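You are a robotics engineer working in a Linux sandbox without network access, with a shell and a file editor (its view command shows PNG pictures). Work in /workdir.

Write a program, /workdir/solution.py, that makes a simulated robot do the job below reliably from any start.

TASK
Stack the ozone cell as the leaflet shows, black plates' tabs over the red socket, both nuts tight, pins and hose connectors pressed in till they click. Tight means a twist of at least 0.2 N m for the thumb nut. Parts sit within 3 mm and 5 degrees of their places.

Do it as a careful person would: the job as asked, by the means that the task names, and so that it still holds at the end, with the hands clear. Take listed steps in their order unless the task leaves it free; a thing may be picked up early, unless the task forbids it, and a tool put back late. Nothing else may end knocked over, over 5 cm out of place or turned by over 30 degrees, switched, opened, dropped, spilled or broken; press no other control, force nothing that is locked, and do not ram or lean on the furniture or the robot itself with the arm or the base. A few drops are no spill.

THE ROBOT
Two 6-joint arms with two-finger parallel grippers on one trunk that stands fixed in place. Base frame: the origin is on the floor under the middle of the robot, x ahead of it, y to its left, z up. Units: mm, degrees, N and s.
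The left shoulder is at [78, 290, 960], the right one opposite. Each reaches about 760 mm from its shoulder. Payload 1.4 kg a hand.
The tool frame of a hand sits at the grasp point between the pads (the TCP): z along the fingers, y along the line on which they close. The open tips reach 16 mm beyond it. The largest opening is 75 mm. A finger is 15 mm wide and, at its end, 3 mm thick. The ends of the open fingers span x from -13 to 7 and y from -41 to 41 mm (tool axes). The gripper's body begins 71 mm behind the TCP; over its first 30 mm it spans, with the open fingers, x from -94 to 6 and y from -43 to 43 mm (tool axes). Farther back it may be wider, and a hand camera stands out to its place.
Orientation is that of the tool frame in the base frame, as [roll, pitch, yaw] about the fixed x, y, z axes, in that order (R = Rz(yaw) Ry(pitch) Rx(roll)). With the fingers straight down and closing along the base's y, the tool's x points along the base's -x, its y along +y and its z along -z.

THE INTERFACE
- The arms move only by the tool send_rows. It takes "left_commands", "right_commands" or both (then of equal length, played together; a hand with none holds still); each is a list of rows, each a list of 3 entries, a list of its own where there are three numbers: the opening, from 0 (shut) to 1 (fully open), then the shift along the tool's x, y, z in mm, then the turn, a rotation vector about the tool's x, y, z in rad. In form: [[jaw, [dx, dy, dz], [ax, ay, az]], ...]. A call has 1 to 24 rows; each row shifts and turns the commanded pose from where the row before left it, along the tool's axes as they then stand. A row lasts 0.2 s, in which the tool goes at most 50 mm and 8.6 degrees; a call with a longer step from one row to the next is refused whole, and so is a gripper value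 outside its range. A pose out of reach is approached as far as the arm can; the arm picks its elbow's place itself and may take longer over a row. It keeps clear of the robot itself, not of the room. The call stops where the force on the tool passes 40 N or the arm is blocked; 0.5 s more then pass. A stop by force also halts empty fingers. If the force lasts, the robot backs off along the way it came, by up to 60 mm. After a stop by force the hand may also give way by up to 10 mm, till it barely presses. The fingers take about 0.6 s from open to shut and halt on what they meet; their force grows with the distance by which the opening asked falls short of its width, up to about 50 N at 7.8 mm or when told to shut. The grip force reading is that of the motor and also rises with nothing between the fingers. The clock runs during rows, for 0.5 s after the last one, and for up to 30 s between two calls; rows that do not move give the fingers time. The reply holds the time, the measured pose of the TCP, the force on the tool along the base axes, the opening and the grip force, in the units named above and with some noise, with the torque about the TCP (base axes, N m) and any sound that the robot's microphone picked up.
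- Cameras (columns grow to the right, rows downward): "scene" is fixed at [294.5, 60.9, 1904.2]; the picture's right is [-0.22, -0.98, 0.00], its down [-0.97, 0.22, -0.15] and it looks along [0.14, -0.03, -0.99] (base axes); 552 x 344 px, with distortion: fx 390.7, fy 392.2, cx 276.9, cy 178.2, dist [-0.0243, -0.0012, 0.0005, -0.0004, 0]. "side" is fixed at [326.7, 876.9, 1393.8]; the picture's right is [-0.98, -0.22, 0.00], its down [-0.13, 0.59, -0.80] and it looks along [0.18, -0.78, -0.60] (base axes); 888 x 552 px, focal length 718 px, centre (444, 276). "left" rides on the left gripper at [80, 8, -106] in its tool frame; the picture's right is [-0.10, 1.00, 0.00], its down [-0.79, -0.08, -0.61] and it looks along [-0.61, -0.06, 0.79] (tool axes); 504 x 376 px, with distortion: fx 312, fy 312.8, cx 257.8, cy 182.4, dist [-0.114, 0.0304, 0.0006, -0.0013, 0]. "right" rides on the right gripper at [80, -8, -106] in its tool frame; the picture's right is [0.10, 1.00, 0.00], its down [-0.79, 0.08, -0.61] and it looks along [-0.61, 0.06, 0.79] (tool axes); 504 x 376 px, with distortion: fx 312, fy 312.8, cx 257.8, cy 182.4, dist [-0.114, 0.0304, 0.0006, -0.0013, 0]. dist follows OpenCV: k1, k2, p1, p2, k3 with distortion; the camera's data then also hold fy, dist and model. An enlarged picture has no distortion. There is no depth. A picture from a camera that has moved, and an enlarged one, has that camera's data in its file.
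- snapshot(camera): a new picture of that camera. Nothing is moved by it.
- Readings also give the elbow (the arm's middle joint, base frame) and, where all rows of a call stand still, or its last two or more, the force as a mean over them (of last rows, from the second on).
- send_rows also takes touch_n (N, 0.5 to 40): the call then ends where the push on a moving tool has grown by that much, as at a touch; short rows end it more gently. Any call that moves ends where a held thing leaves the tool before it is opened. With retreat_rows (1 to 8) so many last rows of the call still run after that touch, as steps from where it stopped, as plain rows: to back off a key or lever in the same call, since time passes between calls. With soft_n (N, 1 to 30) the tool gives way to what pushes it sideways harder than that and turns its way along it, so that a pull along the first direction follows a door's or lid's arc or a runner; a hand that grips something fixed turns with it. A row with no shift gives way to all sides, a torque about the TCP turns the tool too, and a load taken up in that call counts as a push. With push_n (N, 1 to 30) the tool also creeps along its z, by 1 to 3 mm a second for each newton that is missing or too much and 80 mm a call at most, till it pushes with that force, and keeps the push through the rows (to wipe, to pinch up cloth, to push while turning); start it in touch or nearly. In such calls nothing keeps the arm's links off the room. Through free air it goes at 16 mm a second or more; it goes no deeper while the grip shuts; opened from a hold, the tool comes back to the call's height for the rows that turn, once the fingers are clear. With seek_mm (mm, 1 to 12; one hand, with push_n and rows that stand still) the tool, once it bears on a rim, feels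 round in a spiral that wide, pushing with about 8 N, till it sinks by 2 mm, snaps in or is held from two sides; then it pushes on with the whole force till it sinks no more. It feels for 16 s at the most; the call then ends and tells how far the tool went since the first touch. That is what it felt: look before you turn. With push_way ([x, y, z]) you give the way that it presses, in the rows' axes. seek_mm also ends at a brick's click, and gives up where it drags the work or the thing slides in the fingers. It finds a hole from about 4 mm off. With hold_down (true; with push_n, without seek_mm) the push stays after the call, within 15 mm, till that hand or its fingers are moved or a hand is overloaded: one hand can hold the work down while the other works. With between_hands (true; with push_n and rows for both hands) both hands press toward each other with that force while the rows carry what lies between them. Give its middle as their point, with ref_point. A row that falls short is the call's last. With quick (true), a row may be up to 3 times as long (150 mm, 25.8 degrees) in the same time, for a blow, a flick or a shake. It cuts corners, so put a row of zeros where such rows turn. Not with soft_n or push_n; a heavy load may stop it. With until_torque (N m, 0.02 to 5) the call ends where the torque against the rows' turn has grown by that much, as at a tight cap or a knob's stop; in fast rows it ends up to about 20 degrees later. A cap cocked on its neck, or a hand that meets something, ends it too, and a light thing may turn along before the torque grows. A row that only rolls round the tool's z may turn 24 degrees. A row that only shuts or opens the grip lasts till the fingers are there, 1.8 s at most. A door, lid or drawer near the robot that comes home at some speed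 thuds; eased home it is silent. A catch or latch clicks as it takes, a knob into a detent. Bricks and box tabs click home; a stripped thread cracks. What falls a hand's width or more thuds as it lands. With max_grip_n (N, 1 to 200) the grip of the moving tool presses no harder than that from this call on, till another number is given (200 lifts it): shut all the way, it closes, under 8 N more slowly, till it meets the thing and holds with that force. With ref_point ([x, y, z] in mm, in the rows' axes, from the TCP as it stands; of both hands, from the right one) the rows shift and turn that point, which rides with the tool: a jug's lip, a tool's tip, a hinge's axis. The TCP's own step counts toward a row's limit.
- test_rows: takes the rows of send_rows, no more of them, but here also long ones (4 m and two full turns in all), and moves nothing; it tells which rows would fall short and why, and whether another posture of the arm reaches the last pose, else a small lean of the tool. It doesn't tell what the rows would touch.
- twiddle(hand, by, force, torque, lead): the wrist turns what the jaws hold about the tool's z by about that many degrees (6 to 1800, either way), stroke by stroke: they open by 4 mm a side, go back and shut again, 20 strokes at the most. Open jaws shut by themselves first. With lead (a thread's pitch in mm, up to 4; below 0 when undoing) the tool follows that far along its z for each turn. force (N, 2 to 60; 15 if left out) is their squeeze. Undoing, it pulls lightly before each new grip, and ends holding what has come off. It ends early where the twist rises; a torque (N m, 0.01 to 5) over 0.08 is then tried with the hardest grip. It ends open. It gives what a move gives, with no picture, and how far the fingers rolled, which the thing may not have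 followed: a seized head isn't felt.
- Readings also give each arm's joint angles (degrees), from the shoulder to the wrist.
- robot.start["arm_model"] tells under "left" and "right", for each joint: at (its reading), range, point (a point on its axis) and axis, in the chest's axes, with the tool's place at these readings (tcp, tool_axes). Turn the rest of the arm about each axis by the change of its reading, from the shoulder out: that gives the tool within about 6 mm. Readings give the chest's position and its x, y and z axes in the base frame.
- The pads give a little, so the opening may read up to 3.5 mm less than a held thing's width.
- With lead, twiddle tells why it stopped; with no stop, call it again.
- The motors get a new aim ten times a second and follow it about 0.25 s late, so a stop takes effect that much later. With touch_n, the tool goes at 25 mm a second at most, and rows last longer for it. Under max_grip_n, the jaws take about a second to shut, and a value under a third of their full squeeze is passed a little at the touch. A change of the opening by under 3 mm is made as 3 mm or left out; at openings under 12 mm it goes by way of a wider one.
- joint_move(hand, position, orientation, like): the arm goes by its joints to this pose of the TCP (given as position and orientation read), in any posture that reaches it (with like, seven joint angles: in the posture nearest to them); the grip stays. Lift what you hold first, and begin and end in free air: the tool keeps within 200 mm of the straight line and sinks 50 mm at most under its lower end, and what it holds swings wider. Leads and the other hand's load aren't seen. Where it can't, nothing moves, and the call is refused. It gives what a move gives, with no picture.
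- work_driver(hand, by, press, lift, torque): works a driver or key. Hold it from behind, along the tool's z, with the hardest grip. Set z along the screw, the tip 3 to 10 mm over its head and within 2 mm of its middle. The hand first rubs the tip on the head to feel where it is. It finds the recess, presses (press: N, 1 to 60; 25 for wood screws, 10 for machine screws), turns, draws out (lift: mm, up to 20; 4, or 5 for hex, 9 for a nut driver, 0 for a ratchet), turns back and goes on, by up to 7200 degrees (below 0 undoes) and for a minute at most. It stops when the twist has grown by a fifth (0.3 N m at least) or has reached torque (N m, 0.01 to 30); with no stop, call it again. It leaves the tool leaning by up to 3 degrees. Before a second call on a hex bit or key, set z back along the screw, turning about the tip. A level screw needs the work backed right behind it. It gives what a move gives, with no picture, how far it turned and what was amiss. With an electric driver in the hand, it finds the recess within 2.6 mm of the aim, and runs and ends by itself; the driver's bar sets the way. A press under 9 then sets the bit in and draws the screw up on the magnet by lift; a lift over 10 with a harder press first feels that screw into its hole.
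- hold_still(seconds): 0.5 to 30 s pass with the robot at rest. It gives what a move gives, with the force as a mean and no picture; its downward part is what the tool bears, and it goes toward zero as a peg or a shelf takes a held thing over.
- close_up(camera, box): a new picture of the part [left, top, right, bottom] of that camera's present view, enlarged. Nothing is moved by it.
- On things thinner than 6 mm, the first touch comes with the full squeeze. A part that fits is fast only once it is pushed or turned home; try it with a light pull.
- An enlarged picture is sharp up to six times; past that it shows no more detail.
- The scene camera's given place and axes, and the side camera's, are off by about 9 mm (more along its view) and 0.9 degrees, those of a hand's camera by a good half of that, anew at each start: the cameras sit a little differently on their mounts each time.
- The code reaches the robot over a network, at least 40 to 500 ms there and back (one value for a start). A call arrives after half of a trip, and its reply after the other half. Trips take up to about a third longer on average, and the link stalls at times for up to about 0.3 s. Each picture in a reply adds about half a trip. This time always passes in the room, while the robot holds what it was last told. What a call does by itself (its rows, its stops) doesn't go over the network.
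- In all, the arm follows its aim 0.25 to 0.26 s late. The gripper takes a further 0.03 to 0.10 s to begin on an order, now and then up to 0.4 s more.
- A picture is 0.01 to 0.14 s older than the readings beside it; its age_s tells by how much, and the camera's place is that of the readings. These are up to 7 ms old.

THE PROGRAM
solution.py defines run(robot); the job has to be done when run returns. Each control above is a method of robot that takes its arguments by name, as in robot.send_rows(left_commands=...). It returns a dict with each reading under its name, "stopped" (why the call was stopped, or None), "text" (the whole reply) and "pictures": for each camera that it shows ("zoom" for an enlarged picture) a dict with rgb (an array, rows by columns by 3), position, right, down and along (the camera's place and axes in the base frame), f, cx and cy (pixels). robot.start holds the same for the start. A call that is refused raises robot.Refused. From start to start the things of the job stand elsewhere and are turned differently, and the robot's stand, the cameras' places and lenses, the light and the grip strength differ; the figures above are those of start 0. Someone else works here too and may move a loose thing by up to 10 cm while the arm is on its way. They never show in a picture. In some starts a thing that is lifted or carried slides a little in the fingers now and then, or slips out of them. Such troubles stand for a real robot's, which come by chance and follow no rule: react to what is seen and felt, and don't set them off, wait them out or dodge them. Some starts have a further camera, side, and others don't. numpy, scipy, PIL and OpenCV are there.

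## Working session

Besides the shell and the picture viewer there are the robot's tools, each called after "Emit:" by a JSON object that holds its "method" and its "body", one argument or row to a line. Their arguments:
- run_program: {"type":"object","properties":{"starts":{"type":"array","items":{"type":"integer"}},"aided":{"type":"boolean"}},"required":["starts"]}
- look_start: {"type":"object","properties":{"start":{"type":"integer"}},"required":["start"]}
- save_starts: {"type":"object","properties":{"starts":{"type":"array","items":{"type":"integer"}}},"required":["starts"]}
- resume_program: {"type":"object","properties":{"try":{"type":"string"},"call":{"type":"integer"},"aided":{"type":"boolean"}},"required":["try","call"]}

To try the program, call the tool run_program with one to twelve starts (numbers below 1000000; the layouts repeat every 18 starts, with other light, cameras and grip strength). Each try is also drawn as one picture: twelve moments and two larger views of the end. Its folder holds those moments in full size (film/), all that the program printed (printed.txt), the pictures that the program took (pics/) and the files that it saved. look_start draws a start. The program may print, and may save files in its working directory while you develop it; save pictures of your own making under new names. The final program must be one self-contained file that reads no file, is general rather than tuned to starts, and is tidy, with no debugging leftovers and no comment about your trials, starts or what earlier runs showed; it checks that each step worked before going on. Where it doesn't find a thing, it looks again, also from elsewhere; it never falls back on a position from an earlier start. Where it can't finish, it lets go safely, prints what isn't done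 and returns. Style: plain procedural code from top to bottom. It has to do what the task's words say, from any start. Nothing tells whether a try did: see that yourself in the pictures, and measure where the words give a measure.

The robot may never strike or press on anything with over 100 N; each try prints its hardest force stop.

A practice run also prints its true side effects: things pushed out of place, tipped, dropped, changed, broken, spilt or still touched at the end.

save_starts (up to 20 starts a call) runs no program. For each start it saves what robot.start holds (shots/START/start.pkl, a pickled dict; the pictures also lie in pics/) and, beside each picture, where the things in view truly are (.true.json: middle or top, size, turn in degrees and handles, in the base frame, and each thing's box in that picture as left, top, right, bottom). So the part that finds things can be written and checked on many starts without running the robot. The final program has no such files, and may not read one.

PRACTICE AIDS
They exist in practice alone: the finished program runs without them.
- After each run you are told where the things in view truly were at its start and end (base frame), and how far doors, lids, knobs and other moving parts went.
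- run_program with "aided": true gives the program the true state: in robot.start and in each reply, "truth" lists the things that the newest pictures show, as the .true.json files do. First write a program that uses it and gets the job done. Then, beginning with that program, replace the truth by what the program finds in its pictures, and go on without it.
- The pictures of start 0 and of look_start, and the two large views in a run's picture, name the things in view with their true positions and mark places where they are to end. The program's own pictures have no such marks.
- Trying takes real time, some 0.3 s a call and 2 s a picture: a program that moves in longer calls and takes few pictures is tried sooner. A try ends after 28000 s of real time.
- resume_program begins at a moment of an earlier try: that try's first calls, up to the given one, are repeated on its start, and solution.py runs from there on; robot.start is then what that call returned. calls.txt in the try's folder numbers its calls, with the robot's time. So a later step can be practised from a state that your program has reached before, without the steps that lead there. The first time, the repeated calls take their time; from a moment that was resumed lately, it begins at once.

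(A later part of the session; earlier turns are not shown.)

```bash
cd /workdir && cat src/70_handling.py
```

```text
# ---------------------------------------------------------------- getting about

def travel(hand, q):
    """Go to these joints, rising as far as it takes to pass over everything, and swinging out round the robot's body."""
    arm, maps = ARM[hand], height_maps()
    if arm['adrift']:
        aim_anew(hand)
    P = hand_points(hand, width(hand))[0]
    if arm['held'] is not None:
        P = np.r_[P, apply(arm['held']['grip'], points_of(arm['held']['shape']))]
    heights = np.array([forward(hand, end)[2, 3] for end in (arm['q'], q)])
    for swing in rad([0, 20, 40]):
        for lift in (0, 20, 40, 60, 80, 100, 130, 160, 200, 250):
            up, over = (risen(hand, end, dz) for end, dz in zip((arm['q'], q), np.maximum(heights.min() + lift - heights, 0)))
            share = np.linspace(0, 1, int(deg(np.abs(over - up).max() + 2 * swing) / 1.5) + 2)
            way = up + np.outer(share, over - up)
            way[:, 0] += SIDE[hand] * swing * np.sin(np.pi * share)
            if headroom(maps, np.array([true_pose(hand, step) for step in way]), P, np.zeros(len(P), bool))[1].min() > 6:
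                break
        if passable(hand, [*way[np.linspace(0, len(way) - 1, 20).astype(int)], q]):
            break
    else:
        raise Trouble(f'the {hand} arm finds no way past the body')
    path = []
    for a, b in ((arm['q'], up), (over, q)):
        path.append([*np.linspace(a, b, int(norm((forward(hand, a) - forward(hand, b))[:3, 3]) / 22) + 2)[1:], b])
    play(hand, path[0] + list(way[::4]) * bool(swing) + [over] + path[1] + [q])


def park(hand, swing=75):
    """Fold an arm away to its side."""
    q = rad([swing * SIDE[hand], -5, 105, 80, 0, 0])
    if np.abs(ARM[hand]['q'] - q).max() > 0.01:
        travel(hand, q)


def parked(hand):
    return ARM[hand]['q'][0] * SIDE[hand] > rad(70)


def use(hand):
    if not parked(OTHER[hand]):
        park(OTHER[hand])


def viewpoints(hand, target, distance=230):
    """Tool poses from which the hand's camera has the target in full view, the easiest first."""
    maps, way = height_maps(), bearing(hand, target)
    sight = ARM[hand]['mount'][:3, :3] @ unit(np.array([0, -0.15, 1]))
    Ts = []
    for lean in range(0, 61, 15):
        for roll in range(-90, 91, 30):
            R = downward(way + rad(roll), rad(lean), way)
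            if (R @ sight)[2] < -0.55:
                Ts.append(pose(R, target - R @ (ARM[hand]['mount'][:3, 3] + sight * distance)))
    Ts = np.array(Ts)
    cost = strain(hand, Ts) + 40 * (Ts[:, :3, :3] @ sight)[:, 2]
    cost[headroom(maps, Ts, *hand_points(hand, 75))[1] < 25] = np.inf
    return [Ts[i] for i in np.argsort(cost) if np.isfinite(cost[i])]


def learn_arm(hand):
    """Look at the rack and the base from several sides, which tells how the arm truly lies."""
    use(hand)
    jaws(hand, 75)
    base = things('base')[0]['T']
    rack = min(things('rack'), key=lambda r: reach_to(hand, r['T'][:3, 3]))['T']
    targets = [apply(rack, [0, 0, 17]), apply(rack, [0, 0, 17]), apply(base, [0, 0, 30]), apply(base, [0, 0, 30])]
    before = S['x'].copy(), S['P'].copy(), [t['T'] for t in THINGS]
    S['lessons'] = S.get('lessons', 0) + 1
    found, last = [], None
    for k, target in enumerate(targets[::-1] if S['lessons'] > 2 else targets):
        views = viewpoints(hand, target, 230 if found else 280)[:8]
        if not views:
            continue
        last = views[0] if k % 2 == 0 or last is None else min(views, key=lambda T: T[:3, 0] @ last[:3, 0])
        travel(hand, joints_for(hand, last))
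        pic = photo(hand)
        if found or get_bearings(pic):
            found += [t['kind'] for t in observe_all(pic)]
        dbg('learn', hand, len(found), deg(offsets(hand)), pic=pic)
    if len(found) < 3 or 'base' not in found and reach_to(hand, base[:3, 3]) < 650:
        S['x'], S['P'] = before[:2]
        for thing, T in zip(THINGS, before[2]):
            thing['T'] = T
        raise Trouble(f'the {hand} camera does not find the parts')
    ARM[hand]['learnt'] = True


# ---------------------------------------------------------------- taking a part

def least_share(thing):
    """The share of its edges that shows of a part at the least."""
    return (0.4 if thing['kind'] == 'connector' else 0.47) - 0.04 * S['ease']


def search_wide(pic, thing):
    """Look for a thing farther from where it is expected, and allow that the arm is farther off than it was."""
    loosen(thing, np.r_[8, 8, 0, 0, 0, rad(6)])
    drift = ARM[pic['hand']]['slot'] + np.arange(6, 12)
    S['P'][drift, drift] += (3 * DRIFT_SD) ** 2
    T, J = expected(pic, thing)
    starts = likely_poses(pic, thing['shape'], T, J @ S['P'] @ J.T + fit_spread(thing, T), 6) if in_view(pic, thing) else []
    start = max([None] + starts, key=lambda start: locate(pic, thing, start)[0])
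    return observe(pic, thing, 1.2 * least_share(thing), start)


def look_at(hand, thing):
    """Find a resting thing from where the hand is."""
    pic = photo(hand)
    observe_all(pic, but=thing)
    if thing['kind'] not in FLAT:
        pic = photo(hand, middle_of(thing['kind'], thing['T']), 130 if thing['kind'] in PINS else 110)
    found = observe(pic, thing, least_share(thing)) or search_wide(pic, thing)
    dbg('look', thing['kind'], D['fit'], thing['T'][:3, 3], pic=pic)
    if not found:
        thing['state'] = 'lost'
        raise Trouble(f'the {thing["kind"]} is not where it was')


def settled(thing, T):
    """The pose T, moved straight up or down till the part rests on what is under it."""
    P = apply(T, points_of(thing['shape'], 5))
    return raised(T, (height_under(height_maps(thing), 0, P) - P[:, 2]).max())


def ways_of_lying(kind, T):
    """Poses that a part found from above may truly have, each with the spread of its height and tilt."""
    x, y, _ = middle_of(kind, T)
    if kind in FLAT:
        level = [flat(x, y, z, yaw_of(T)) for z in (TABLE, TABLE + 17)]
        tilts = [pose(rotm(rad(v)), (0, 0, 9)) for v in ([0, 0, 0], [0, 8, 0], [0, -8, 0], [16, 0, 0], [-16, 0, 0])]
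        return [(U, RESTING) for U in level] + [(U @ tilt, ASLANT) for U in level for tilt in tilts]
    if kind in PLUGS and abs(T[2, 2]) < 0.7:
        turns = np.arctan2(T[1, 2], T[0, 2]) + np.array([0, np.pi][:1 + (kind == 'connector')])
        ways = [(flat(x, y, TABLE, a) @ pose(p=(9 * (kind in PINS), 0, 0)) @ lying(kind), RESTING) for a in turns]
        return ways + [(U, ASLANT) for U in [T, end_for_end(T)][:len(turns)]]
    return [(T, RESTING), (T, ASLANT)] + [(T @ pose(rx(np.pi), (0, 0, 16)), RESTING)] * (kind == 'nut')


def inspect(thing, place=None):
    """Look closely at a part to see just how it lies, which may be in its place; False where it is not found."""
    kind, target = thing['kind'], middle_of(thing['kind'], thing['T'])
    thing['doubtful'] = False
    views = [(hand, T) for hand in sorted(SIDE, key=lambda h: reach_to(h, target)) for T in viewpoints(hand, target, 200)[:1]]
    if not views:
        return True
    hand, view = views[0]
    use(hand)
    jaws(hand, 75)
    travel(hand, joints_for(hand, view))
    pic = photo(hand)
    observe_all(pic, but=thing)
    if kind not in FLAT:
        pic = photo(hand, target, 130)
    before, ways = thing['T'], ways_of_lying(kind, thing['T'])
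    if kind == 'connector':
        ways += [(T, ASLANT) for T in connector_poses(pic, thing)]
    if place is not None and norm((place[:3, 3] - target)[:2]) < 60:
        ways.append((place, RESTING if kind in (*FLAT, 'bush') else ASLANT))
    fits = []
    for T, resting in ways:
        set_pose(thing, T, 8, 9, resting)
        share, seen, H = locate(pic, thing)
        fits.append((share - 0.06 * (resting is ASLANT), share, T, resting, seen, H))
    _, share, T, resting, seen, H = max(fits, key=lambda f: f[0])
    set_pose(thing, T, 8, 9, resting)
    if share > least_share(thing):
        absorb(pic, thing, seen, H / 2)
    else:
        thing.update(T=before, state='lost')
    dbg('inspect', kind, [f[0] for f in fits], thing['T'][:3, 3], thing['T'][:3, 2], pic=pic)
    return thing['state'] != 'lost'


def slips_of(thing):
    """Ways in which a part may have slid or turned between the fingers."""
    slides = [pose(p=ry(a) @ [r, 0, 0]) for r in (3, 7) for a in np.arange(6) * np.pi / 3]
    if thing['kind'] in PINS:
        return [pose(p=thing['grip'][:3, 2] * r) for r in (3, -3, 7, -7)]
    rolls = [pose(rx(rad(a))) for a in (-12, 12) if thing['kind'] == 'gasket']
    return rolls + [pose(ry(rad(a))) for a in (-8, 8, -18, 18)] + slides


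def measure(pic, thing, slips, good):
    """Find how a part sits in the fingers, trying these slips till a good share of its edges fits; True where it shows."""
    set_screens(pic, thing)
    T0, J = expected(pic, thing)
    prior = np.linalg.inv(J @ S['P'] @ J.T + fit_spread(thing, T0))
    starts = [T0] + [T0 @ inv(thing['grip']) @ slip @ thing['grip'] for slip in slips]
    spans, best = (9, 6, 4, 3, 2, 1.5, 1.5), (0.0,)
    if thing['kind'] == 'connector' and unit(T0[:3, 3]) @ T0[:3, 2] < -0.75:
        starts, spans, good = [T0] + end_on_poses(pic, T0), spans[-3:], 1.0
    for start in starts:
        T, share, count, H = fit(pic, thing['shape'], start, prior, spans, T0)
        miss = twist(inv(T0) @ T)
        best = max(best, (share * (count > 20) - 0.01 * miss @ prior @ miss, share, T, H), key=lambda b: b[0])
        if best[0] > good:
            break
    dbg_keep(G=thing['grip'])
    if best[0] > 0.4:
        absorb(pic, thing, best[2], best[3] / 2)
        thing['share'] = best[1]
    dbg('held', thing['kind'], best[:2], count, twist(thing['grip'] @ inv(D['G'])) * [1, 1, 1, 57, 57, 57], width(thing['hand']))
    return best[0] > 0.4


def off_pads(T):
    """The steepest way up that lies in the plane of the pads, per mm of height."""
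    way = UP - T[:3, 1] * T[2, 1]
    return way / way[2]


def lower_onto(hand, T, height, points, tolerance=1.5):
    """Bring the tool down to T from so high over it; gives how far above T it ends."""
    hover(hand, shifted(T, off_pads(T) * (height - 3)), 3, points, tolerance, tries=4)
    line(hand, shifted(T, off_pads(T) * 5), 3)
    line(hand, raised(T, max(T[2, 3] + 5 - tool(hand)[2, 3], 0)), 2)
    for _ in range(4):
        short = tool(hand)[2, 3] - T[2, 3]
        if short < 0.8 or S['reply'][hand + '_force'][2] > 5:
            break
        sink(hand, min(short + 0.3, 6), 1)
    return tool(hand)[2, 3] - T[2, 3]


def can_take(thing, hand, g):
    T = (thing['T'] @ g['G'])[None]
    room = headroom(height_maps(thing), T, *hand_points(hand, g['opening'], g['across']))[0, 0]
    return room > -2.5 and np.isfinite(strain(hand, T)[0])


def take(thing, move):
    """Grip a part; False, with nothing touched, where it turns out to lie so differently that the move needs planning anew."""
    hand, g = move['hand'], move['grip']
    arm, planned = ARM[hand], thing['T'] @ g['G']
    use(hand)
    jaws(hand, g['opening'])
    top = apply(thing['T'], points_of(thing['shape']))[:, 2].max()
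    tips = np.concatenate([finger(PAD[:2], side, g['opening']) for side in (-1, 1)])
    height = top - apply(planned, tips)[:, 2].min() + 4
    travel(hand, risen(hand, joints_for(hand, shifted(planned, (off_pads(planned) - UP) * height)), height + 25))
    look_at(hand, thing)
    T = thing['T'] @ g['G']
    if norm((T - planned)[:3, 3]) > 4 and thing['state'] == 'loose' and not can_take(thing, hand, g):
        return False
    short = lower_onto(hand, T, height, tips)
    dbg('down', short, (tool(hand) - T)[:3, 3], S['reply'][hand + '_force'])
    if short > 3:
        raise Trouble(f'the fingers do not get down beside the {thing["kind"]}')
    grip = inv(tool(hand)) @ thing['T']
    held = jaws(hand, 0)
    if not 0.6 * g['across'] < held < g['across'] + 3:
        raise Trouble(f'the fingers missed the {thing["kind"]}')
    grip[1, 3] = inv(g['G'])[1, 3]
    thing.update(grip=grip, hand=hand, state='held', across=held, share=1.0, move=move)
    set_pose(thing, thing['T'], 0.5, 0.5)
    arm['held'] = thing
    if move['final']:
        spot = move['spot']
        move['place'] = spot['on host'] @ inv(spot['T']) @ same_way(thing['kind'], spot['T'], spot['T'] @ move['turned'] @ grip)
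    return True


def lift(hand):
    rise(hand, 12, 3)
    rise(hand, 35 if ARM[hand]['held']['kind'] in PINS else 20)
    still_held(hand)


def still_held(hand):
    if width(hand) < 0.7 * ARM[hand]['held']['across']:
        raise Trouble(f'the {ARM[hand]["held"]["kind"]} has slipped out')


def let_go(hand, opening, T, state):
    """Open the fingers; the part is expected to come to rest at T."""
    thing = ARM[hand]['held']
    jaws(hand, opening)
    set_pose(thing, T, 1.0 if state == 'set' else 4.0, 1.0 if state == 'set' else 4.0)
    thing['state'], ARM[hand]['held'] = state, None


def same_way(kind, T, like):
    """Of the poses that are all one for this part, that nearest to the pose like."""
    return max(T @ turns_of(kind), key=lambda U: np.trace(U[:3, :3].T @ like[:3, :3]))


def lay_down(move):
    hand, g = move['hand'], move['grip']
    thing = ARM[hand]['held']
    T = raised(move['spot']['T'] @ move['turned'], move['drop'] + 0.5)
    travel(hand, risen(hand, joints_for(hand, T), 30))
    still_held(hand)
    look_at_work(hand, True)
    place = same_way(thing['kind'], move['spot']['T'], T @ thing['grip'])
    T = raised(T, raised(place, move['drop'] + 0.5)[2, 3] - (T @ thing['grip'])[2, 3])
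    lower_onto(hand, T, 14, np.zeros((1, 3)), 2.5)
    lying = tool(hand) @ thing['grip']
    let_go(hand, g['opening'], pose(place[:3, :3], np.r_[lying[:2, 3], place[2, 3]]), 'loose')
    if thing['kind'] in PLUGS:
        # A rod may roll aside, but hardly slides along.
        i, aside = slice(thing['slot'], thing['slot'] + 3), np.cross(UP, place[:3, 2])
        S['P'][i, i] = np.diag(np.square([1.8, 1.8, RESTING[0]])) + 4 ** 2 * np.outer(aside, aside)
    if abs(T[2, 1]) > 0.2:
        line(hand, shifted(T, off_pads(T) * 18), 4)
    rise(hand, 30, 5)


def put_aside(hand):
    """Lay what a hand holds on a free place where it is easy to reach."""
    thing = ARM[hand]['held']
    maps, g = height_maps(thing), dict(thing['move']['grip'], G=inv(thing['grip']))
    moves = []
    for spot in spare_spots(thing, maps):
        cost, turned, drop = (v[0] for v in rate(hand, thing['kind'], [g], spot, maps, False))
        moves.append((cost + spot['cost'] + abs(reach_to(hand, spot['T'][:3, 3]) - 400) / 5,
                      {'hand': hand, 'grip': g, 'spot': spot, 'turned': turned, 'drop': drop}))
    lay_down(min(moves, key=lambda m: m[0])[1])


def drag(thing, move):
    """Hook the fingertips behind a flat part and draw it nearer."""
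    hand = move['hand']
    use(hand)
    jaws(hand, move['opening'])
    travel(hand, risen(hand, joints_for(hand, thing['T'] @ move['hook']), 45))
    look_at(hand, thing)
    T = raised(thing['T'] @ move['hook'], -1.5)
    hover(hand, T, 12, np.zeros((1, 3)), 2.0, tries=4)
    sink(hand, tool(hand)[2, 3] - T[2, 3])
    way, length = unit(move['shift']), norm(move['shift']) + 8
    for d in np.r_[13, 20, np.linspace(30, length, int(length / 22) + 1)]:
        goal = shifted(T, way * d)
        line(hand, goal, 4)
        dbg('drag', d, (tool(hand) - goal)[:3, 3], S['reply'][hand + '_force'])
        retrim(hand, 0.8, rad(4))
    drawn = (tool(hand) - T)[:3, 3] @ way - 8
    ARM[hand]['trim'] /= 2
    line(hand, shifted(aim(hand), UP * 8 - way * 8), 4)
    ARM[hand]['trim'] = np.zeros(6)
    rise(hand, 30)
    set_pose(thing, shifted(thing['T'], way * drawn), 6, 4)
```

```bash
cd /workdir && cat src/50_seeing.py src/77_plugs.py
```

```text
# ---------------------------------------------------------------- keeping track of arms, cameras and things

# One Kalman filter holds the error of the overhead camera, each arm's fixed joint offsets, the part
# of them that changes with posture, its shoulder's shift, and each thing's pose (in base axes).
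FIXED_SD = rad([1, 1.2, 1.5, 4, 3, 4])
DRIFT_SD = rad([0.2, 0.3, 0.3, 0.35, 0.35, 0.35])
PLAY_SD = rad([0.1, 0.05, 0.05, 0.06, 0.06, 0.1])
FIT_SD = np.r_[0.2, 0.2, 0.4, rad([0.25, 0.2, 0.12])]
RESTING, ASLANT = np.r_[0.4, rad([0.3, 0.3])], np.r_[5, rad([7, 7])]
OCCLUDERS = [[[7, 0, 17.5], [-10, 0, 17.5], [8.5, 3.5, 16], [-10, 3.5, 16], [9, 7.5, -14], [9, 0, -14],
              [-29, 0, -14], [-29, 7.5, -14]],
             [[9, 7.5, -14], [9, 0, -14], [-29, 0, -14], [-29, 7.5, -14], [9, 27, -56], [9, 0, -56],
              [-60, 0, -56], [-60, 27, -56]],
             [[9, 27, -56], [9, 0, -56], [-60, 0, -56], [-60, 27, -56], [9, 40, -75], [-95, 40, -69],
              [-95, 0, -69], [9, 0, -75]]]


def new_slot(sd):
    slot = len(S['x'])
    S['x'], S['P'] = np.r_[S['x'], np.zeros(len(sd))], np.pad(S['P'], (0, len(sd)))
    S['P'][slot:, slot:] = np.diag(np.square(sd))
    return slot


def set_pose(thing, T, shift, turn=5.0, resting=RESTING):
    """Start afresh with a thing's pose, known to within shift mm and turn degrees."""
    i = slice(thing['slot'], thing['slot'] + 6)
    S['P'][i, :] = S['P'][:, i] = 0
    S['P'][i, i] = np.diag(np.square(np.r_[shift, shift, resting, rad(turn)]))
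    thing['T'] = T


def add_thing(kind, T, shift, turn=5.0):
    thing = {'kind': kind, 'shape': SHAPE[kind], 'slot': new_slot(np.ones(6)), 'state': 'loose', 'doubtful': False,
             'failed': []}
    set_pose(thing, T, shift, turn)
    THINGS.append(thing)
    return thing


def things(*kinds, state=None):
    return [t for t in THINGS if t['kind'] in kinds and state in (None, t['state'])]


def moved_by(T, x):
    return pose(rotm(x[3:]) @ T[:3, :3], T[:3, 3] + x[:3])


def loosen(thing, sd):
    """A thing may have moved by about this much; a held one in the tool's axes, about the TCP."""
    i = slice(thing['slot'], thing['slot'] + 6)
    S['P'][i, i] += np.diag(np.square(sd))


def unsettle(shift, turn):
    """The base may have slid by about so many mm and degrees, with all that is on it."""
    base = things('base')[0]
    J = np.zeros((len(S['x']), 3))
    for t in [base] + [t for t in THINGS if t['state'] in ('standing', 'set')]:
        J[t['slot'] + np.array([0, 1, 5]), [0, 1, 2]] = 1
        J[t['slot']:t['slot'] + 3, 2] = np.cross(UP, (t['T'] - base['T'])[:3, 3])
    S['P'] += J @ np.diag(np.square([shift, shift, rad(turn)])) @ J.T


def tool_motion(hand, q):
    """The tool's true pose, and its motion per unit of each state."""
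    J, slot = np.zeros((6, len(S['x']))), ARM[hand]['slot']
    J[:, slot:slot + 15] = np.c_[np.tile(jacobian(hand, q + offsets(hand)), 2), np.eye(6, 3)]
    return true_pose(hand, q), J


def carried(J, arm):
    """The same motions, as seen at a point that lies so far from theirs."""
    return np.r_[J[:3] + np.cross(J[3:].T, arm).T, J[3:]]


def camera_of(pic):
    """The camera's true pose, and its motion per unit of each state."""
    if 'hand' not in pic:
        return moved_by(given_pose(pic), S['x'][:6]), np.eye(6, len(S['x']))
    T, J = tool_motion(pic['hand'], pic['q'])
    C = T @ ARM[pic['hand']]['mount']
    return C, carried(J, (C - T)[:3, 3])


def motion_of(thing):
    """A thing's motion per unit of each state; brings a held thing's pose up to date."""
    if thing['state'] != 'held':
        return np.eye(6, len(S['x']), thing['slot'])
    T, J = tool_motion(thing['hand'], read_joints(thing['hand']))
    J[:, thing['slot']:thing['slot'] + 6] = np.kron(np.eye(2), T[:3, :3])
    thing['T'] = T @ thing['grip']
    return carried(J, (thing['T'] - T)[:3, 3])


def expected(pic, thing):
    """A thing's pose in the camera, and how it changes (along its own axes) with the states."""
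    own, (C, J) = motion_of(thing), camera_of(pic)
    return inv(C) @ thing['T'], np.kron(np.eye(2), thing['T'][:3, :3].T) @ (own - carried(J, (thing['T'] - C)[:3, 3]))


def fit_spread(thing, T):
    """Errors of a fit that its edges don't show; a small thing's distance is the least sure."""
    sight = np.r_[inv(T)[:3, 3], 0, 0, 0] * (0.002 if thing['kind'] in ('base', *FLAT) else 0.008)
    return np.diag(FIT_SD ** 2) + np.outer(sight, sight)


def correct(dx):
    S['x'] = S['x'] + dx
    for t in THINGS:
        step = dx[t['slot']:t['slot'] + 6]
        if t['state'] == 'held':
            t['grip'] = pose(rotm(step[3:]), step[:3]) @ t['grip']
        else:
            t['T'] = moved_by(t['T'], step)


def absorb(pic, thing, seen, H):
    """Correct all states by a thing's pose as fitted in a picture, with information H."""
    H = np.linalg.solve(np.eye(6) + H @ fit_spread(thing, seen), H)
    dx = np.zeros(len(S['x']))
    for _ in range(3):
        T, J = expected(pic, thing)
        K = S['P'] @ J.T @ np.linalg.solve(np.eye(6) + H @ J @ S['P'] @ J.T, H)
        step = K @ (twist(inv(T) @ seen) + J @ dx) - dx
        correct(step)
        dx += step
    P = S['P'] - K @ J @ S['P']
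    S['P'] = (P + P.T) / 2


def absorb_touch(thing, z):
    """Correct all states by knowing that a held thing rests so high over the base."""
    base = things('base')[0]
    J = motion_of(thing)[2] - motion_of(base)[2]
    miss = z - (inv(base['T']) @ thing['T'])[2, 3]
    if abs(miss) < 3:
        K = S['P'] @ J / (J @ S['P'] @ J + 0.4 ** 2)
        correct(K * miss)
        S['P'] -= np.outer(K, J @ S['P'])


def age(hand, q):
    """Let the changing part of an arm's offsets fade with the way it has gone since its last picture."""
    arm = ARM[hand]
    way = norm(q - arm['seen at'])
    keep = np.exp(-way / rad(40))
    i = slice(arm['slot'] + 6, arm['slot'] + 12)
    S['x'][i] *= keep
    S['P'][i, :] *= keep
    S['P'][:, i] *= keep
    S['P'][i, i] += np.diag((1 - keep ** 2) * DRIFT_SD ** 2 + min(1.0, way / rad(0.5)) * PLAY_SD ** 2)
    arm['seen at'] = q


def photo(hand, centre=None, span=None):
    """A picture from a hand; with a centre, enlarged to about span mm round that point."""
    arm = ARM[hand]
    if centre is None:
        pic = call_camera('snapshot', camera=hand)
    else:
        c = apply(inv(tool(hand) @ arm['mount']), centre)
        h, w = arm['lens']['rgb'].shape[:2]
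        half = np.array([w, h]) / 2 * np.clip(span * arm['lens']['f'] / max(c[2], 30) / h, 0.25, 0.9)
        mid = np.clip(pixels(arm['lens'], c), half, [w, h] - half)
        pic = call_camera('close_up', camera=hand, box=[int(v) for v in np.r_[mid - half, mid + half]])
    pic.update(hand=hand, q=read_joints(hand))
    age(hand, pic['q'])
    back = inv(arm['mount'])
    for side in (-1, 1):
        for corners in OCCLUDERS:
            c = apply(back, finger(corners, side, width(hand)))
            c[:, 2] = np.maximum(c[:, 2], 15)
            hull = cv2.convexHull(pixels(pic, c).clip(-3000, 3000).round().astype(np.int32))
            cv2.fillConvexPoly(pic['free'], hull, 0)
    body = pixels(pic, apply(back, [[x, y, z] for x, z in ((10, -66), (-95, -66), (10, -95)) for y in (-60, 0, 60)]))
    cv2.fillConvexPoly(pic['free'], cv2.convexHull(body.clip(-3000, 3000).round().astype(np.int32)), 0)
    pic['free'] = cv2.erode(pic['free'], np.ones((5, 5), np.uint8))
    return pic


def call_camera(name, **arguments):
    pictures = ask(name, **arguments)['pictures']
    return prepared(pictures['zoom' if name == 'close_up' else arguments['camera']])


def set_screens(pic, but):
    """Note which other things may hide edges in this picture."""
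    back = inv(camera_of(pic)[0])
    for t in THINGS:
        motion_of(t)
    pic['screens'] = [(t['shape'], back @ t['T']) for t in THINGS
                      if t is not but and t['state'] != 'lost' and norm((t['T'] - but['T'])[:2, 3]) < 200]


def right_colour(pic, thing, T):
    """Whether a part, fitted at T, has its colour there: gaskets and plates have the same outline."""
    kind = thing['kind']
    if kind not in (*FLAT, 'connector'):
        return True
    c = apply(T, [[x, y, THICK[kind]] for x in range(-66, 67, 12) for y in (-20, 20)] if kind in FLAT else
              circle(0, 0, 6.8, 24, 4)[0])
    uv = pixels(pic, c)
    shows = sample(pic['free'], uv[None])[0] > 0
    for shape, U in pic['screens']:
        shows &= ~hidden(shape, inv(U)[:3, 3], apply(inv(U), c))
    if shows.sum() < 4:
        return True
    red, green, blue = sample(pic['rgb'], uv[None])[0][shows].T + 1.0
    if kind == 'connector':
        return np.percentile(blue / red, 75) > 1.6
    return (np.median(red) > 1.4 * np.median(green)) == (kind == 'gasket')


def locate(pic, thing, start=None):
    """Fit a resting thing near where it is expected: the share of its edges found, its pose and the information."""
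    set_screens(pic, thing)
    T0, J = expected(pic, thing)
    spread = J @ S['P'] @ J.T + fit_spread(thing, T0)
    sd = np.sqrt(np.diag(spread))
    T = T0 if start is None else start
    upright = int(np.abs(thing['T'][2, :3]).argmax())
    level = [k for k in range(3) if k != upright]
    doubt = sd[level].max() + sd[3:][level].max() * (upright == 2) * norm(middle_of(thing['kind'], np.eye(4)))
    if start is None and doubt * pic['f'] / norm(T0[:3, 3]) > 2.5:
        turn = 0 if upright == 2 and len(turns_of(thing['kind'])) > 2 else 2 * int(min(1.5 * deg(sd[3 + upright]), 7))
        T = search(pic, thing['shape'], T0, min(3 * doubt, 35), turn, axes=level, about=upright)[0]
    T, share, count, H = fit(pic, thing['shape'], T, np.linalg.inv(spread), T0=T0)
    miss = twist(inv(T0) @ T)
    dbg_keep(fit=(share, count, miss @ np.linalg.solve(spread, miss)))
    likely = count >= 20 and miss @ np.linalg.solve(spread, miss) < 50
    return share * (likely and right_colour(pic, thing, T)), T, H


def observe(pic, thing, least=0.55, start=None):
    """Correct the states by a resting thing, if at least this share of its edges is found; gives the share."""
    share, T, H = locate(pic, thing, start)
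    if share < least:
        return 0.0
    absorb(pic, thing, T, H / 2)
    return share


def in_view(pic, thing):
    set_screens(pic, thing)
    T = expected(pic, thing)[0]
    return norm(T[:3, 3]) < 420 and len(edge_points(pic, thing['shape'], T)[0]) > (60 if thing['kind'] in FLAT else 22)


def observe_all(pic, but=None):
    """Correct the states by all resting things in a picture, the large ones first; gives those that were found."""
    top = sorted(things(*FLAT, state='set'), key=lambda t: t['T'][2, 3])[-2:]
    resting = things(*FLAT, state='loose') + top + things('base') + things('nut', 'bush', state='loose')
    return [t for t in resting if t is not but and in_view(pic, t) and observe(pic, t, 0.5 if t['kind'] == 'base' and top else 0.7)]


def likely_poses(pic, shape, T, spread, count):
    """Search the four ways in which a spread of the pose T moves a shape most in the picture; gives the best poses."""
    P, uv, n = edge_points(pic, shape, T, 9)
    root = np.linalg.cholesky(spread)
    flow = np.array([(pixels(pic, apply(nudged(T, e / 100), P)) - uv).ravel() * 100 for e in root.T])
    ways, sizes, _ = np.linalg.svd(flow, full_matrices=False)
    steps = 4.5 * np.sqrt(len(P)) / sizes[:4]
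    steps *= max(np.prod(6.6 / steps + 1) / 1e6, 1) ** (1 / 3)
    grid = np.array(np.meshgrid(*[np.arange(-(3.3 // s), 3.3 // s + 1) * s for s in steps])).reshape(4, -1).T
    grid = grid[norm(grid, axis=1) < 3.6]
    maps = edge_maps(pic['gx'], pic['gy'], pic['free'], 3)
    way = np.round(np.arctan2(n[:, 1], n[:, 0]) * 8 / np.pi).astype(int) % 8
    score = []
    for some in np.array_split(grid, len(grid) // 2000 + 1):
        U = (uv + (some @ ways[:, :4].T @ flow).reshape(len(some), -1, 2)).round().astype(int)
        score += list(maps[way, U[..., 1].clip(0, maps.shape[1] - 1), U[..., 0].clip(0, maps.shape[2] - 1)].mean(1))
    score, poses = np.array(score), []
    for _ in range(count):
        best = grid[score.argmax()]
        poses.append(nudged(T, root @ ways[:, :4] @ best))
        score[norm((grid - best) / steps, axis=1) < 2.5] = 0
    return poses


def get_bearings(pic):
    """With the arm's errors still unknown, find all large things in view as one shape. True where that worked."""
    group = [t for t in things('base', *FLAT, state='loose') if in_view(pic, t)]
    if not group:
        return False
    lead = max(group, key=lambda t: len(edge_points(pic, t['shape'], expected(pic, t)[0])[0]))
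    shape = [('part', t['shape'], inv(lead['T']) @ t['T']) for t in group]
    T0, J = expected(pic, lead)
    spread = J @ S['P'] @ J.T + fit_spread(lead, T0)
    pic['screens'] = []
    fits = []
    for T in likely_poses(pic, shape, T0, spread, 8):
        T, share, count, _ = fit(pic, shape, T, np.linalg.inv(spread), spans=(10, 8, 6, 4, 3, 2), T0=T0)
        if all(right_colour(pic, t, T @ part[2]) for t, part in zip(group, shape) if t['kind'] in FLAT):
            fits.append((share ** 2 * count, T))
    return bool(fits) and observe(pic, lead, 0.65, start=max(fits, key=lambda f: f[0])[1]) > 0


def blue_patch(pic, thing):
    """The pixels of the blue patch that is likeliest to be this connector."""
    red, _, blue = cv2.GaussianBlur(pic['rgb'].astype(np.float32) + 10, (0, 0), 1.5).transpose(2, 0, 1)
    tint, back = np.log(blue / red), inv(camera_of(pic)[0])
    mask = (tint > np.percentile(tint, 99.5) * 0.6 + 0.15).astype(np.uint8)
    for other in things('connector'):
        c = apply(back @ other['T'], points_of(other['shape']))
        if other is not thing and other['state'] != 'lost' and c[:, 2].min() > 50:
            cv2.fillConvexPoly(mask, cv2.convexHull(pixels(pic, c).round().astype(np.int32)), 0)
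    mask = cv2.morphologyEx(cv2.morphologyEx(mask, cv2.MORPH_OPEN, np.ones((5, 5))), cv2.MORPH_CLOSE, np.ones((11, 11)))
    _, labels, stats, middles = cv2.connectedComponentsWithStats(mask)
    off = norm(middles - pixels(pic, apply(back, middle_of('connector', thing['T']))), axis=1)
    return np.argwhere(labels == np.argmax(np.r_[0, (stats[:, 4] / (1 + (off / 80) ** 2))[1:]]))[:, ::-1]


def connector_poses(pic, thing):
    """How a connector may lie, at whatever slant: its shape is fitted to its blue patch from several starts."""
    patch, C = blue_patch(pic, thing), camera_of(pic)[0]
    if len(patch) < 200:
        return []
    sight = C[:3, :3] @ unit(np.r_[(patch.mean(0) - [pic['cx'], pic['cy']]) / pic['f'], 1])
    along = C[:3, :2] @ np.linalg.eigh(np.cov(patch.T))[1][:, 1]
    along = unit(along - sight * (along @ sight))
    middle = C[:3, 3] + sight * norm(middle_of('connector', thing['T']) - C[:3, 3])
    set_screens(pic, thing)
    fits = []
    for a in rad([-55, -30, 0, 30, 55, 125, 150, 180, 210, 235]):
        axis = along * np.cos(a) + sight * np.sin(a)
        T = inv(C) @ pose(rz(np.arctan2(axis[1], axis[0])) @ ry(np.arccos(axis[2])), middle - 24 * axis)
        fits.append(fit(pic, thing['shape'], T, [12, 12, 12, 0.35, 0.35, 0.01], spans=(12, 9, 6, 4, 3, 2, 1.5, 1.5)))
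    best = C @ max(fits, key=lambda f: f[1] * np.sqrt(f[2]))[0]
    return [best, end_for_end(best)]


def end_on_poses(pic, T):
    """How a held connector that points at the camera may sit: its end face is found, and the rest swung about that."""
    face, middle = [ring(0, 0, 2.9, 47.5), ring(0, 0, 4.5, 47.5)], [0, 0, 47.5]
    starts = [search(pic, face, shifted(T, unit(apply(T, middle)) * d), 9, blur=1)[0] for d in range(-18, 19, 6)]
    fits = [fit(pic, face, U, [5, 5, 5, 0.002, 0.002, 0.002], spans=(3, 2, 1.5, 1.5)) for U in starts]
    U = max(fits, key=lambda f: f[1] * np.trace(f[3][:2, :2]))[0]
    pivot, across = apply(U, middle), ARM[pic['hand']]['mount'][1, :3]
    return [pose(rotm(across * a), pivot) @ pose(p=-pivot) @ U for a in rad(np.arange(-20, 21, 2.5))]


def begin(robot):
    S.clear(), ARM.clear(), THINGS.clear()
    S.update(robot=robot, reply=robot.start, snapped=False, ease=0.0, x=np.zeros(0), P=np.zeros((0, 0)))
    new_slot(np.r_[8, 8, 12, rad([0.8, 0.8, 0.8])])
    for hand, side in SIDE.items():
        lens = robot.start['pictures'][hand]
        q = read_joints(hand)
        mount = pose((inv(reading(hand)) @ given_pose(lens))[:3, :3], [80, 8 * side, -106.5])
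        slot = new_slot(np.r_[FIXED_SD, DRIFT_SD, 6, 6, 6])
        # The readings are nearly true in position at a working pose, so the shift mostly undoes the offsets there.
        mix = np.eye(len(S['x']))
        mix[slot + 12:, slot:slot + 6] = -jacobian(hand, rad([0, 35, 90, 55, 0, 0]))[:3]
        S['P'] = mix @ S['P'] @ mix.T
        ARM[hand] = {'slot': slot, 'seen at': q, 'jaw': 1.0, 'held': None, 'learnt': False, 'trim': np.zeros(6),
                     'lens': lens, 'mount': fit_mount(prepared(lens), mount, width(hand))[0]}
        resync(hand)
# ---------------------------------------------------------------- pins and hose connectors

TAB_Z = {'red pin': 44.5, 'black pin': 51.3}
PRESS = (4, 8, 11, 14, 17, 20, 23, 26, 29)


def lean_of(hand):
    return deg(np.arccos(-tool(hand)[2, 2]))


def peck(move, high, low, enough, forces=()):
    """Dip the held part from one height to another, round about its place, till it gets below enough."""
    hand = move['hand']
    about = [heading(a)[:2] * r for r in (1.5, 3) for a in rad([0, 120, 240, 180, 300, 60])]
    for dx, dy in [(0, 0), (0, 0)] + about:
        if held_height(hand) < enough:
            break
        line(hand, tool_over(move, high, dx, dy), 3)
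        dbg(' up', dx, dy, where(hand))
        line(hand, tool_over(move, low, dx, dy), 2)
        dbg('peck', where(hand), true_of(hand))
        if forces and held_height(hand) > enough:
            push_on(move, forces)
        still_held(hand)
    return held_height(hand) < enough


def find_socket(move):
    if not peck(move, SOCKET_Z + 4, SOCKET_Z - 10, SOCKET_Z - 3.5, (4, 7)):
        raise Trouble('the pin does not find its socket')


def leave_plug(move):
    """Let go of a plug that is home or stands in its hole."""
    hand = move['hand']
    thing = ARM[hand]['held']
    T = place_for(move)
    T = raised(T, home_height(move) + (0 if S['snapped'] else 1 if thing['kind'] in PINS else 3) - height_of(T))
    let_go(hand, move['grip']['opening'], T, 'set' if S['snapped'] else 'standing')
    unsettle(1.0, 0.3)
    rise(hand, 40, 5)
    dbg('left', S['snapped'], T[:3, 3], true_of(hand, thing))


def home_height(move):
    return SOCKET_Z - 12 if ARM[move['hand']]['held']['kind'] in PINS else height_of(move['spot']['host']['T']) + 4


def plug_in(move):
    """Put a pin or a connector into its hole. A hand that leans far cannot press hard and leaves it standing there."""
    hand = move['hand']
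    thing = ARM[hand]['held']
    bring_over(move, STUD_Z + 12)
    dbg('over', where(hand), true_of(hand))
    upright = lean_of(hand) < 37
    if thing['kind'] in PINS:
        enter(move, TAB_Z[thing['kind']], 4, 2.8)
        if not peck(move, TAB_Z[thing['kind']] - 3, SOCKET_Z - 2, SOCKET_Z + 3):
            raise Trouble('the pin does not pass the tabs')
        find_socket(move)
    else:
        enter(move, home_height(move) + 14, 3.5, 1.2, (3, 6, 8))
    if not S['snapped']:
        push_on(move, PRESS if upright else PRESS[:3] if thing['kind'] in PINS else (6, 10, 12, 14))
    leave_plug(move)


def press_home(thing, goal):
    """Take a plug that stands in its hole with an upright hand and press it in."""
    grips, maps = grips_for('standing ' + thing['kind']), height_maps(thing)
    options = []
    for hand in SIDE:
        cost, G, _ = rate(hand, thing['kind'], grips, spot_at(thing['T'], 30), maps, True)
        options += [(c + g['cost'], hand, dict(g, G=turned)) for c, g, turned in zip(cost, grips, G)]
    cost, hand, g = min(options, key=lambda o: o[0])
    if np.isinf(cost):
        raise Trouble(f'no hand can press the {thing["kind"]} home')
    move = {'hand': hand, 'grip': g, 'spot': goal, 'turned': inv(goal['T']) @ thing['T'] @ g['G'], 'final': True, 'stands': True}
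    dbg('press', thing['kind'], cost, move=(thing, dict(move, drop=0)))
    set_pose(thing, thing['T'], 1.5, 1.0, np.r_[2, rad([1, 1])])
    take(thing, move)
    dbg('gripped', where(hand), true_of(hand))
    if thing['kind'] in PINS:
        find_socket(move)
    push_on(move, PRESS)
    leave_plug(move)
    if thing['state'] != 'set':
        raise Trouble(f'the {thing["kind"]} has not clicked')
```

```bash
cd /workdir && grep -n "inspect\|move connector\|look connector\|TROUBLE\|rouble\|CK" runs/046_start99/log.txt | cut -c1-250 | tail -42; ls runs/046_start99/ | grep jpg | head -8; cat src/80_job.py
```

```text
17:75 CK start clock 162.8 real 111
28:100 CK 0 clock 228.0 real 170
39:128 CK 1 clock 306.7 real 236
50:157 CK 2 clock 380.1 real 295
61:183 CK 3 clock 449.2 real 350
72:211 CK 4 clock 523.4 real 412
92:257 CK 5 clock 644.3 real 500
103:283 CK 6 clock 709.9 real 546
123:331 CK 7 clock 835.0 real 631
140:382 CK 8 clock 960.4 real 715
156:423 CK 9 clock 1076.7 real 803
176:461 CK 10 clock 1160.6 real 886
187:493 CK 11 clock 1235.2 real 945
220:623 CK 12 clock 1588.6 real 1386
255:803 CK 13 clock 2041.2 real 1860
288:865 CK 14 clock 2190.9 real 1968
309:904 CK 15 clock 2289.6 real 2039
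310:910 inspect connector (0.48 0.27 0.42 0.26 0.42 0.28) [396.8 -472. 748. ] [-0.8 0.5 -0. ] <p910>
311:910 move connector [396.8 -472. 748. ] r[w16 29/15>-60/0 d0]
312:915 look connector (0.67 302 1.50) [398. -472.6 747.9] <p915>
314:919 TROUBLE the fingers do not get down beside the connector 
317:933 move connector [398. -472.6 747.9] r[w16 25/0>-65/0 d0]
318:938 look connector (0.65 311 0.72) [398.4 -472.7 747.9] <p938>
423:1102 TROUBLE the connector does not go into its place 
429:1126 move connector [395.6 -84.4 748. ] l[w16 -35/0>55/0 d0]
430:1134 look connector (0.57 408 4.60) [394.2 -87.1 748. ] <p1134>
535:1295 TROUBLE the connector does not go into its place 
541:1319 move connector [370.5 553. 748. ] l[w16 45/0>-45/0 d0]
542:1324 look connector (0.64 264 0.84) [368.1 551.9 748. ] <p1324>
569:1368 CK 16 clock 3459.2 real 3426
570:1368 move connector [670.8 -181.8 748.6] r[w47 35/0>35/0 d1]@633,-446,748
571:1378 look connector (0.42 312 1.57) [671.1 -183.1 749.3] <p1378>
576:1397 move connector [632.2 -446.1 748. ] r[w16 45/0>-45/0 d0]
577:1402 look connector (0.49 277 2.91) [631.9 -448.2 748. ] <p1402>
631:1493 CK exc clock 3775.8 real 3701
p019.jpg
p023.jpg
p027.jpg
p031.jpg
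p039.jpg
p043.jpg
p046.jpg
p050.jpg
# ---------------------------------------------------------------- the job

STEPS = ([(kind, 0) for kind in ['gasket', 'black plate', 'gasket', 'grey plate'] * 2 + ['gasket', 'end plate']]
         + [('bush', 1), ('bush', -1), ('nut', 1), ('nut', -1), ('red pin', 1), ('black pin', -1),
            ('connector', 1), ('connector', -1)])


def level_for(step):
    return BED_Z + sum(THICK.get(kind, 0) for kind, _ in STEPS[:step])


def goal_for(kind, step):
    """Where the next part of this kind is to go, from this step on."""
    step = min((k for k in range(len(STEPS)) if STEPS[k][0] == kind), key=lambda k: (k < step, k))
    return goal_of(*STEPS[step], level_for(step))


def neighbours(thing):
    """The loose parts round a thing, the nearest first."""
    parts = [(norm(middle_of(t['kind'], t['T']) - middle_of(thing['kind'], thing['T'])), t)
             for t in things(*FLAT, *PLUGS, 'nut', 'bush', state='loose') if t is not thing]
    return [t for distance, t in sorted(parts, key=lambda p: p[0]) if distance < 150]


def heights_over(other, thing):
    """How high those points of another part are that lie over or under a flat part."""
    x, y, z = apply(inv(thing['T']) @ other['T'], points_of(other['shape'], 4)).T
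    return z[(np.abs(x) < 75) & (np.abs(y) < 26) & (thing['kind'] in FLAT)]


def move_aside(other, thing, step):
    cost, move = plan(other, goal_for(other['kind'], step), away=thing['T'][:3, 3])
    return cost, other, move


def first_move(thing, step):
    """Cost, part and move with which to begin on a part; what lies on it or in its way goes first."""
    near = neighbours(thing)
    for other in near:
        over = heights_over(other, thing)
        if len(over) and other['doubtful']:
            return -1000.0, other, None
        if len(over) and over.min() > -1.5:
            return move_aside(other, thing, step)
    cost, move = best_move(thing, goal_for(thing['kind'], step))
    for other in near[:3] * bool(np.isinf(cost)):
        other['state'] = 'lost'
        cost, move = best_move(thing, goal_for(thing['kind'], step))
        other['state'] = 'loose'
        if np.isfinite(cost):
            aside = move_aside(other, thing, step)
            return (cost + aside[0], *aside[1:]) if np.isfinite(aside[0]) else (cost + 1000, thing, move)
    return cost, thing, move


def choose(step):
    """Which part to move next for a step, and how. One that lies in front of the next plate goes first."""
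    kind = STEPS[step][0]
    following = [k for k, _ in STEPS[step + 1:] if k in FLAT[1:3]][:1] if kind in FLAT else []
    options = []
    for thing in things(kind, state='loose'):
        cost, moved, move = first_move(thing, step)
        in_front = any(norm((t['T'] - thing['T'])[:2, 3]) < 100 for t in things(*following, state='loose'))
        options.append((cost - 400 * in_front - 500 * (thing is S.get('in work')), thing, moved, move))
    if not options or np.isinf(min(o[0] for o in options)):
        raise Trouble(f'no {kind} can be reached')
    _, S['in work'], moved, move = min(options, key=lambda o: o[0])
    return moved, move


def carry_out(thing, move):
    dbg('move', thing['kind'], thing['T'][:3, 3], move=(thing, move))
    thing['failed'].append(move)
    if 'hook' in move:
        drag(thing, move)
    elif take(thing, move):
        lift(move['hand'])
        if not move['final']:
            lay_down(move)
        else:
            (plug_in if thing['kind'] in PLUGS else onto_the_thread if thing['kind'] == 'nut' else over_the_studs)(move)
    thing['failed'].pop()


def bring(step):
    """Bring a part to its place, by way of other places where one grip does not do."""
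    kind = STEPS[step][0]
    for _ in range(9):
        place = goal_for(kind, step)['T']
        for thing in [t for t in things(kind, state='loose') if t['doubtful']]:
            if inspect(thing, place) and in_place(thing, place):
                thing['state'] = 'standing' if kind in PLUGS else 'set'
                return
        thing, move = choose(step)
        if thing['doubtful']:
            inspect(thing)
            continue
        carry_out(thing, move)
        if thing['state'] != 'loose':
            return
    raise Trouble(f'the {kind} does not get to its place')


def shut_off(thing):
    """Whether a part could hardly be taken once the stack is built."""
    maps, grips = height_maps(thing, True), grips_for(thing['kind'])
    spots = [spot_at(shifted(thing['T'], base_pose()[:3, 1] * d), 12) for d in (-8, 8)]
    return any(all(np.isinf(rate(hand, thing['kind'], grips, spot, maps, True)[0]).all() for hand in SIDE) for spot in spots)


def fetch_from_behind():
    """Lay those parts elsewhere that the stack would shut off."""
    for thing in things('end plate', 'bush', 'nut', 'connector', state='loose'):
        if norm((thing['T'] - base_pose())[:2, 3]) < 260 and shut_off(thing):
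            if thing['doubtful'] and not inspect(thing):
                continue
            cost, _, move = move_aside(thing, thing, 0)
            if np.isfinite(cost):
                carry_out(thing, move)


def do_step(step):
    """Do what is left of a step."""
    kind = STEPS[step][0]
    if len(things(kind, state='set') + things(kind, state='standing')) <= [k for k, _ in STEPS[:step]].count(kind):
        bring(step)
    for nut in sorted(things('nut', state='set'), key=lambda t: -t['T'][2, 3]) * (kind == 'nut'):
        screw_down(nut)
    for plug in things(kind, state='standing'):
        press_home(plug, goal_for(kind, step))


def get_clear(hand):
    """Take a hand up from the work, and put down what it still holds."""
    arm = ARM[hand]
    thing = arm['held']
    if thing is not None and width(hand) < 0.7 * thing['across']:
        thing.update(T=tool(hand) @ thing['grip'], state='lost')
        arm['held'] = None
    elif thing is not None and thing['kind'] in PLUGS and (S['snapped'] or 'stands' in thing['move']):
        leave_plug(thing['move'])
    if arm['held'] is None and arm['jaw'] == 0 and width(hand) > 4:
        jaws(hand, width(hand) + 10)
    arm.update(trim=np.zeros(6), push=np.zeros(6), adrift=True)
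    if not parked(hand):
        rise(hand, 60)
    if arm['held'] is not None:
        put_aside(hand)


def recover(count):
    """After a mishap: get the hands clear and look at everything again."""
    for hand in SIDE:
        for _ in range(3):
            try:
                get_clear(hand)
                break
            except MISHAPS as trouble:
                print(f'Clearing the {hand} hand again:', trouble)
                dbg('TROUBLE clearing', trouble)
    survey(SWINGS[(count - 1) % len(SWINGS)])
    # What does not show from above is looked for from close by, where it was last.
    for thing in [t for t in THINGS if t['state'] == 'lost']:
        thing.update(T=min(thing['T'], settled(thing, thing['T']), key=lambda T: T[2, 3]), state='loose', doubtful=True)


def attempt(action, *arguments):
    """Do something, and start it anew after each mishap, a few times over and less choosy each time."""
    for count in range(6):
        S['ease'] = 0.7 * max(count - 1, 0)
        try:
            if count:
                recover(count)
            return action(*arguments)
        except MISHAPS as trouble:
            print('Trying again:', trouble)
            dbg('TROUBLE', trouble, '' if isinstance(trouble, Trouble) else traceback.format_exc()[-900:])
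    raise Trouble('too many mishaps in a row')


def look_round():
    """Find the things from above, with the arms elsewhere as long as one is missing; then learn the arms' errors."""
    for swing in SWINGS:
        if any(len(things(kind)) < count for kind, count in dict(NEEDED, **FURNITURE).items()):
            survey(swing)
    if not things('base') or not things('rack'):
        raise Trouble('the cell base and the racks are not found')
    for hand in SIDE:
        if not ARM[hand]['learnt']:
            learn_arm(hand)


def run(robot):
    begin(robot)
    done = 0
    try:
        attempt(look_round)
        attempt(fetch_from_behind)
        for step in range(len(STEPS)):
            S['snapped'] = False
            attempt(do_step, step)
            done += 1
    except Trouble as trouble:
        print(f'Stopped: {trouble}. Not done:', ', '.join(kind for kind, _ in STEPS[done:]))
    for hand in SIDE:
        try:
            get_clear(hand)
            park(hand)
        except MISHAPS as trouble:
            print(f'The {hand} hand is not clear:', trouble)
```

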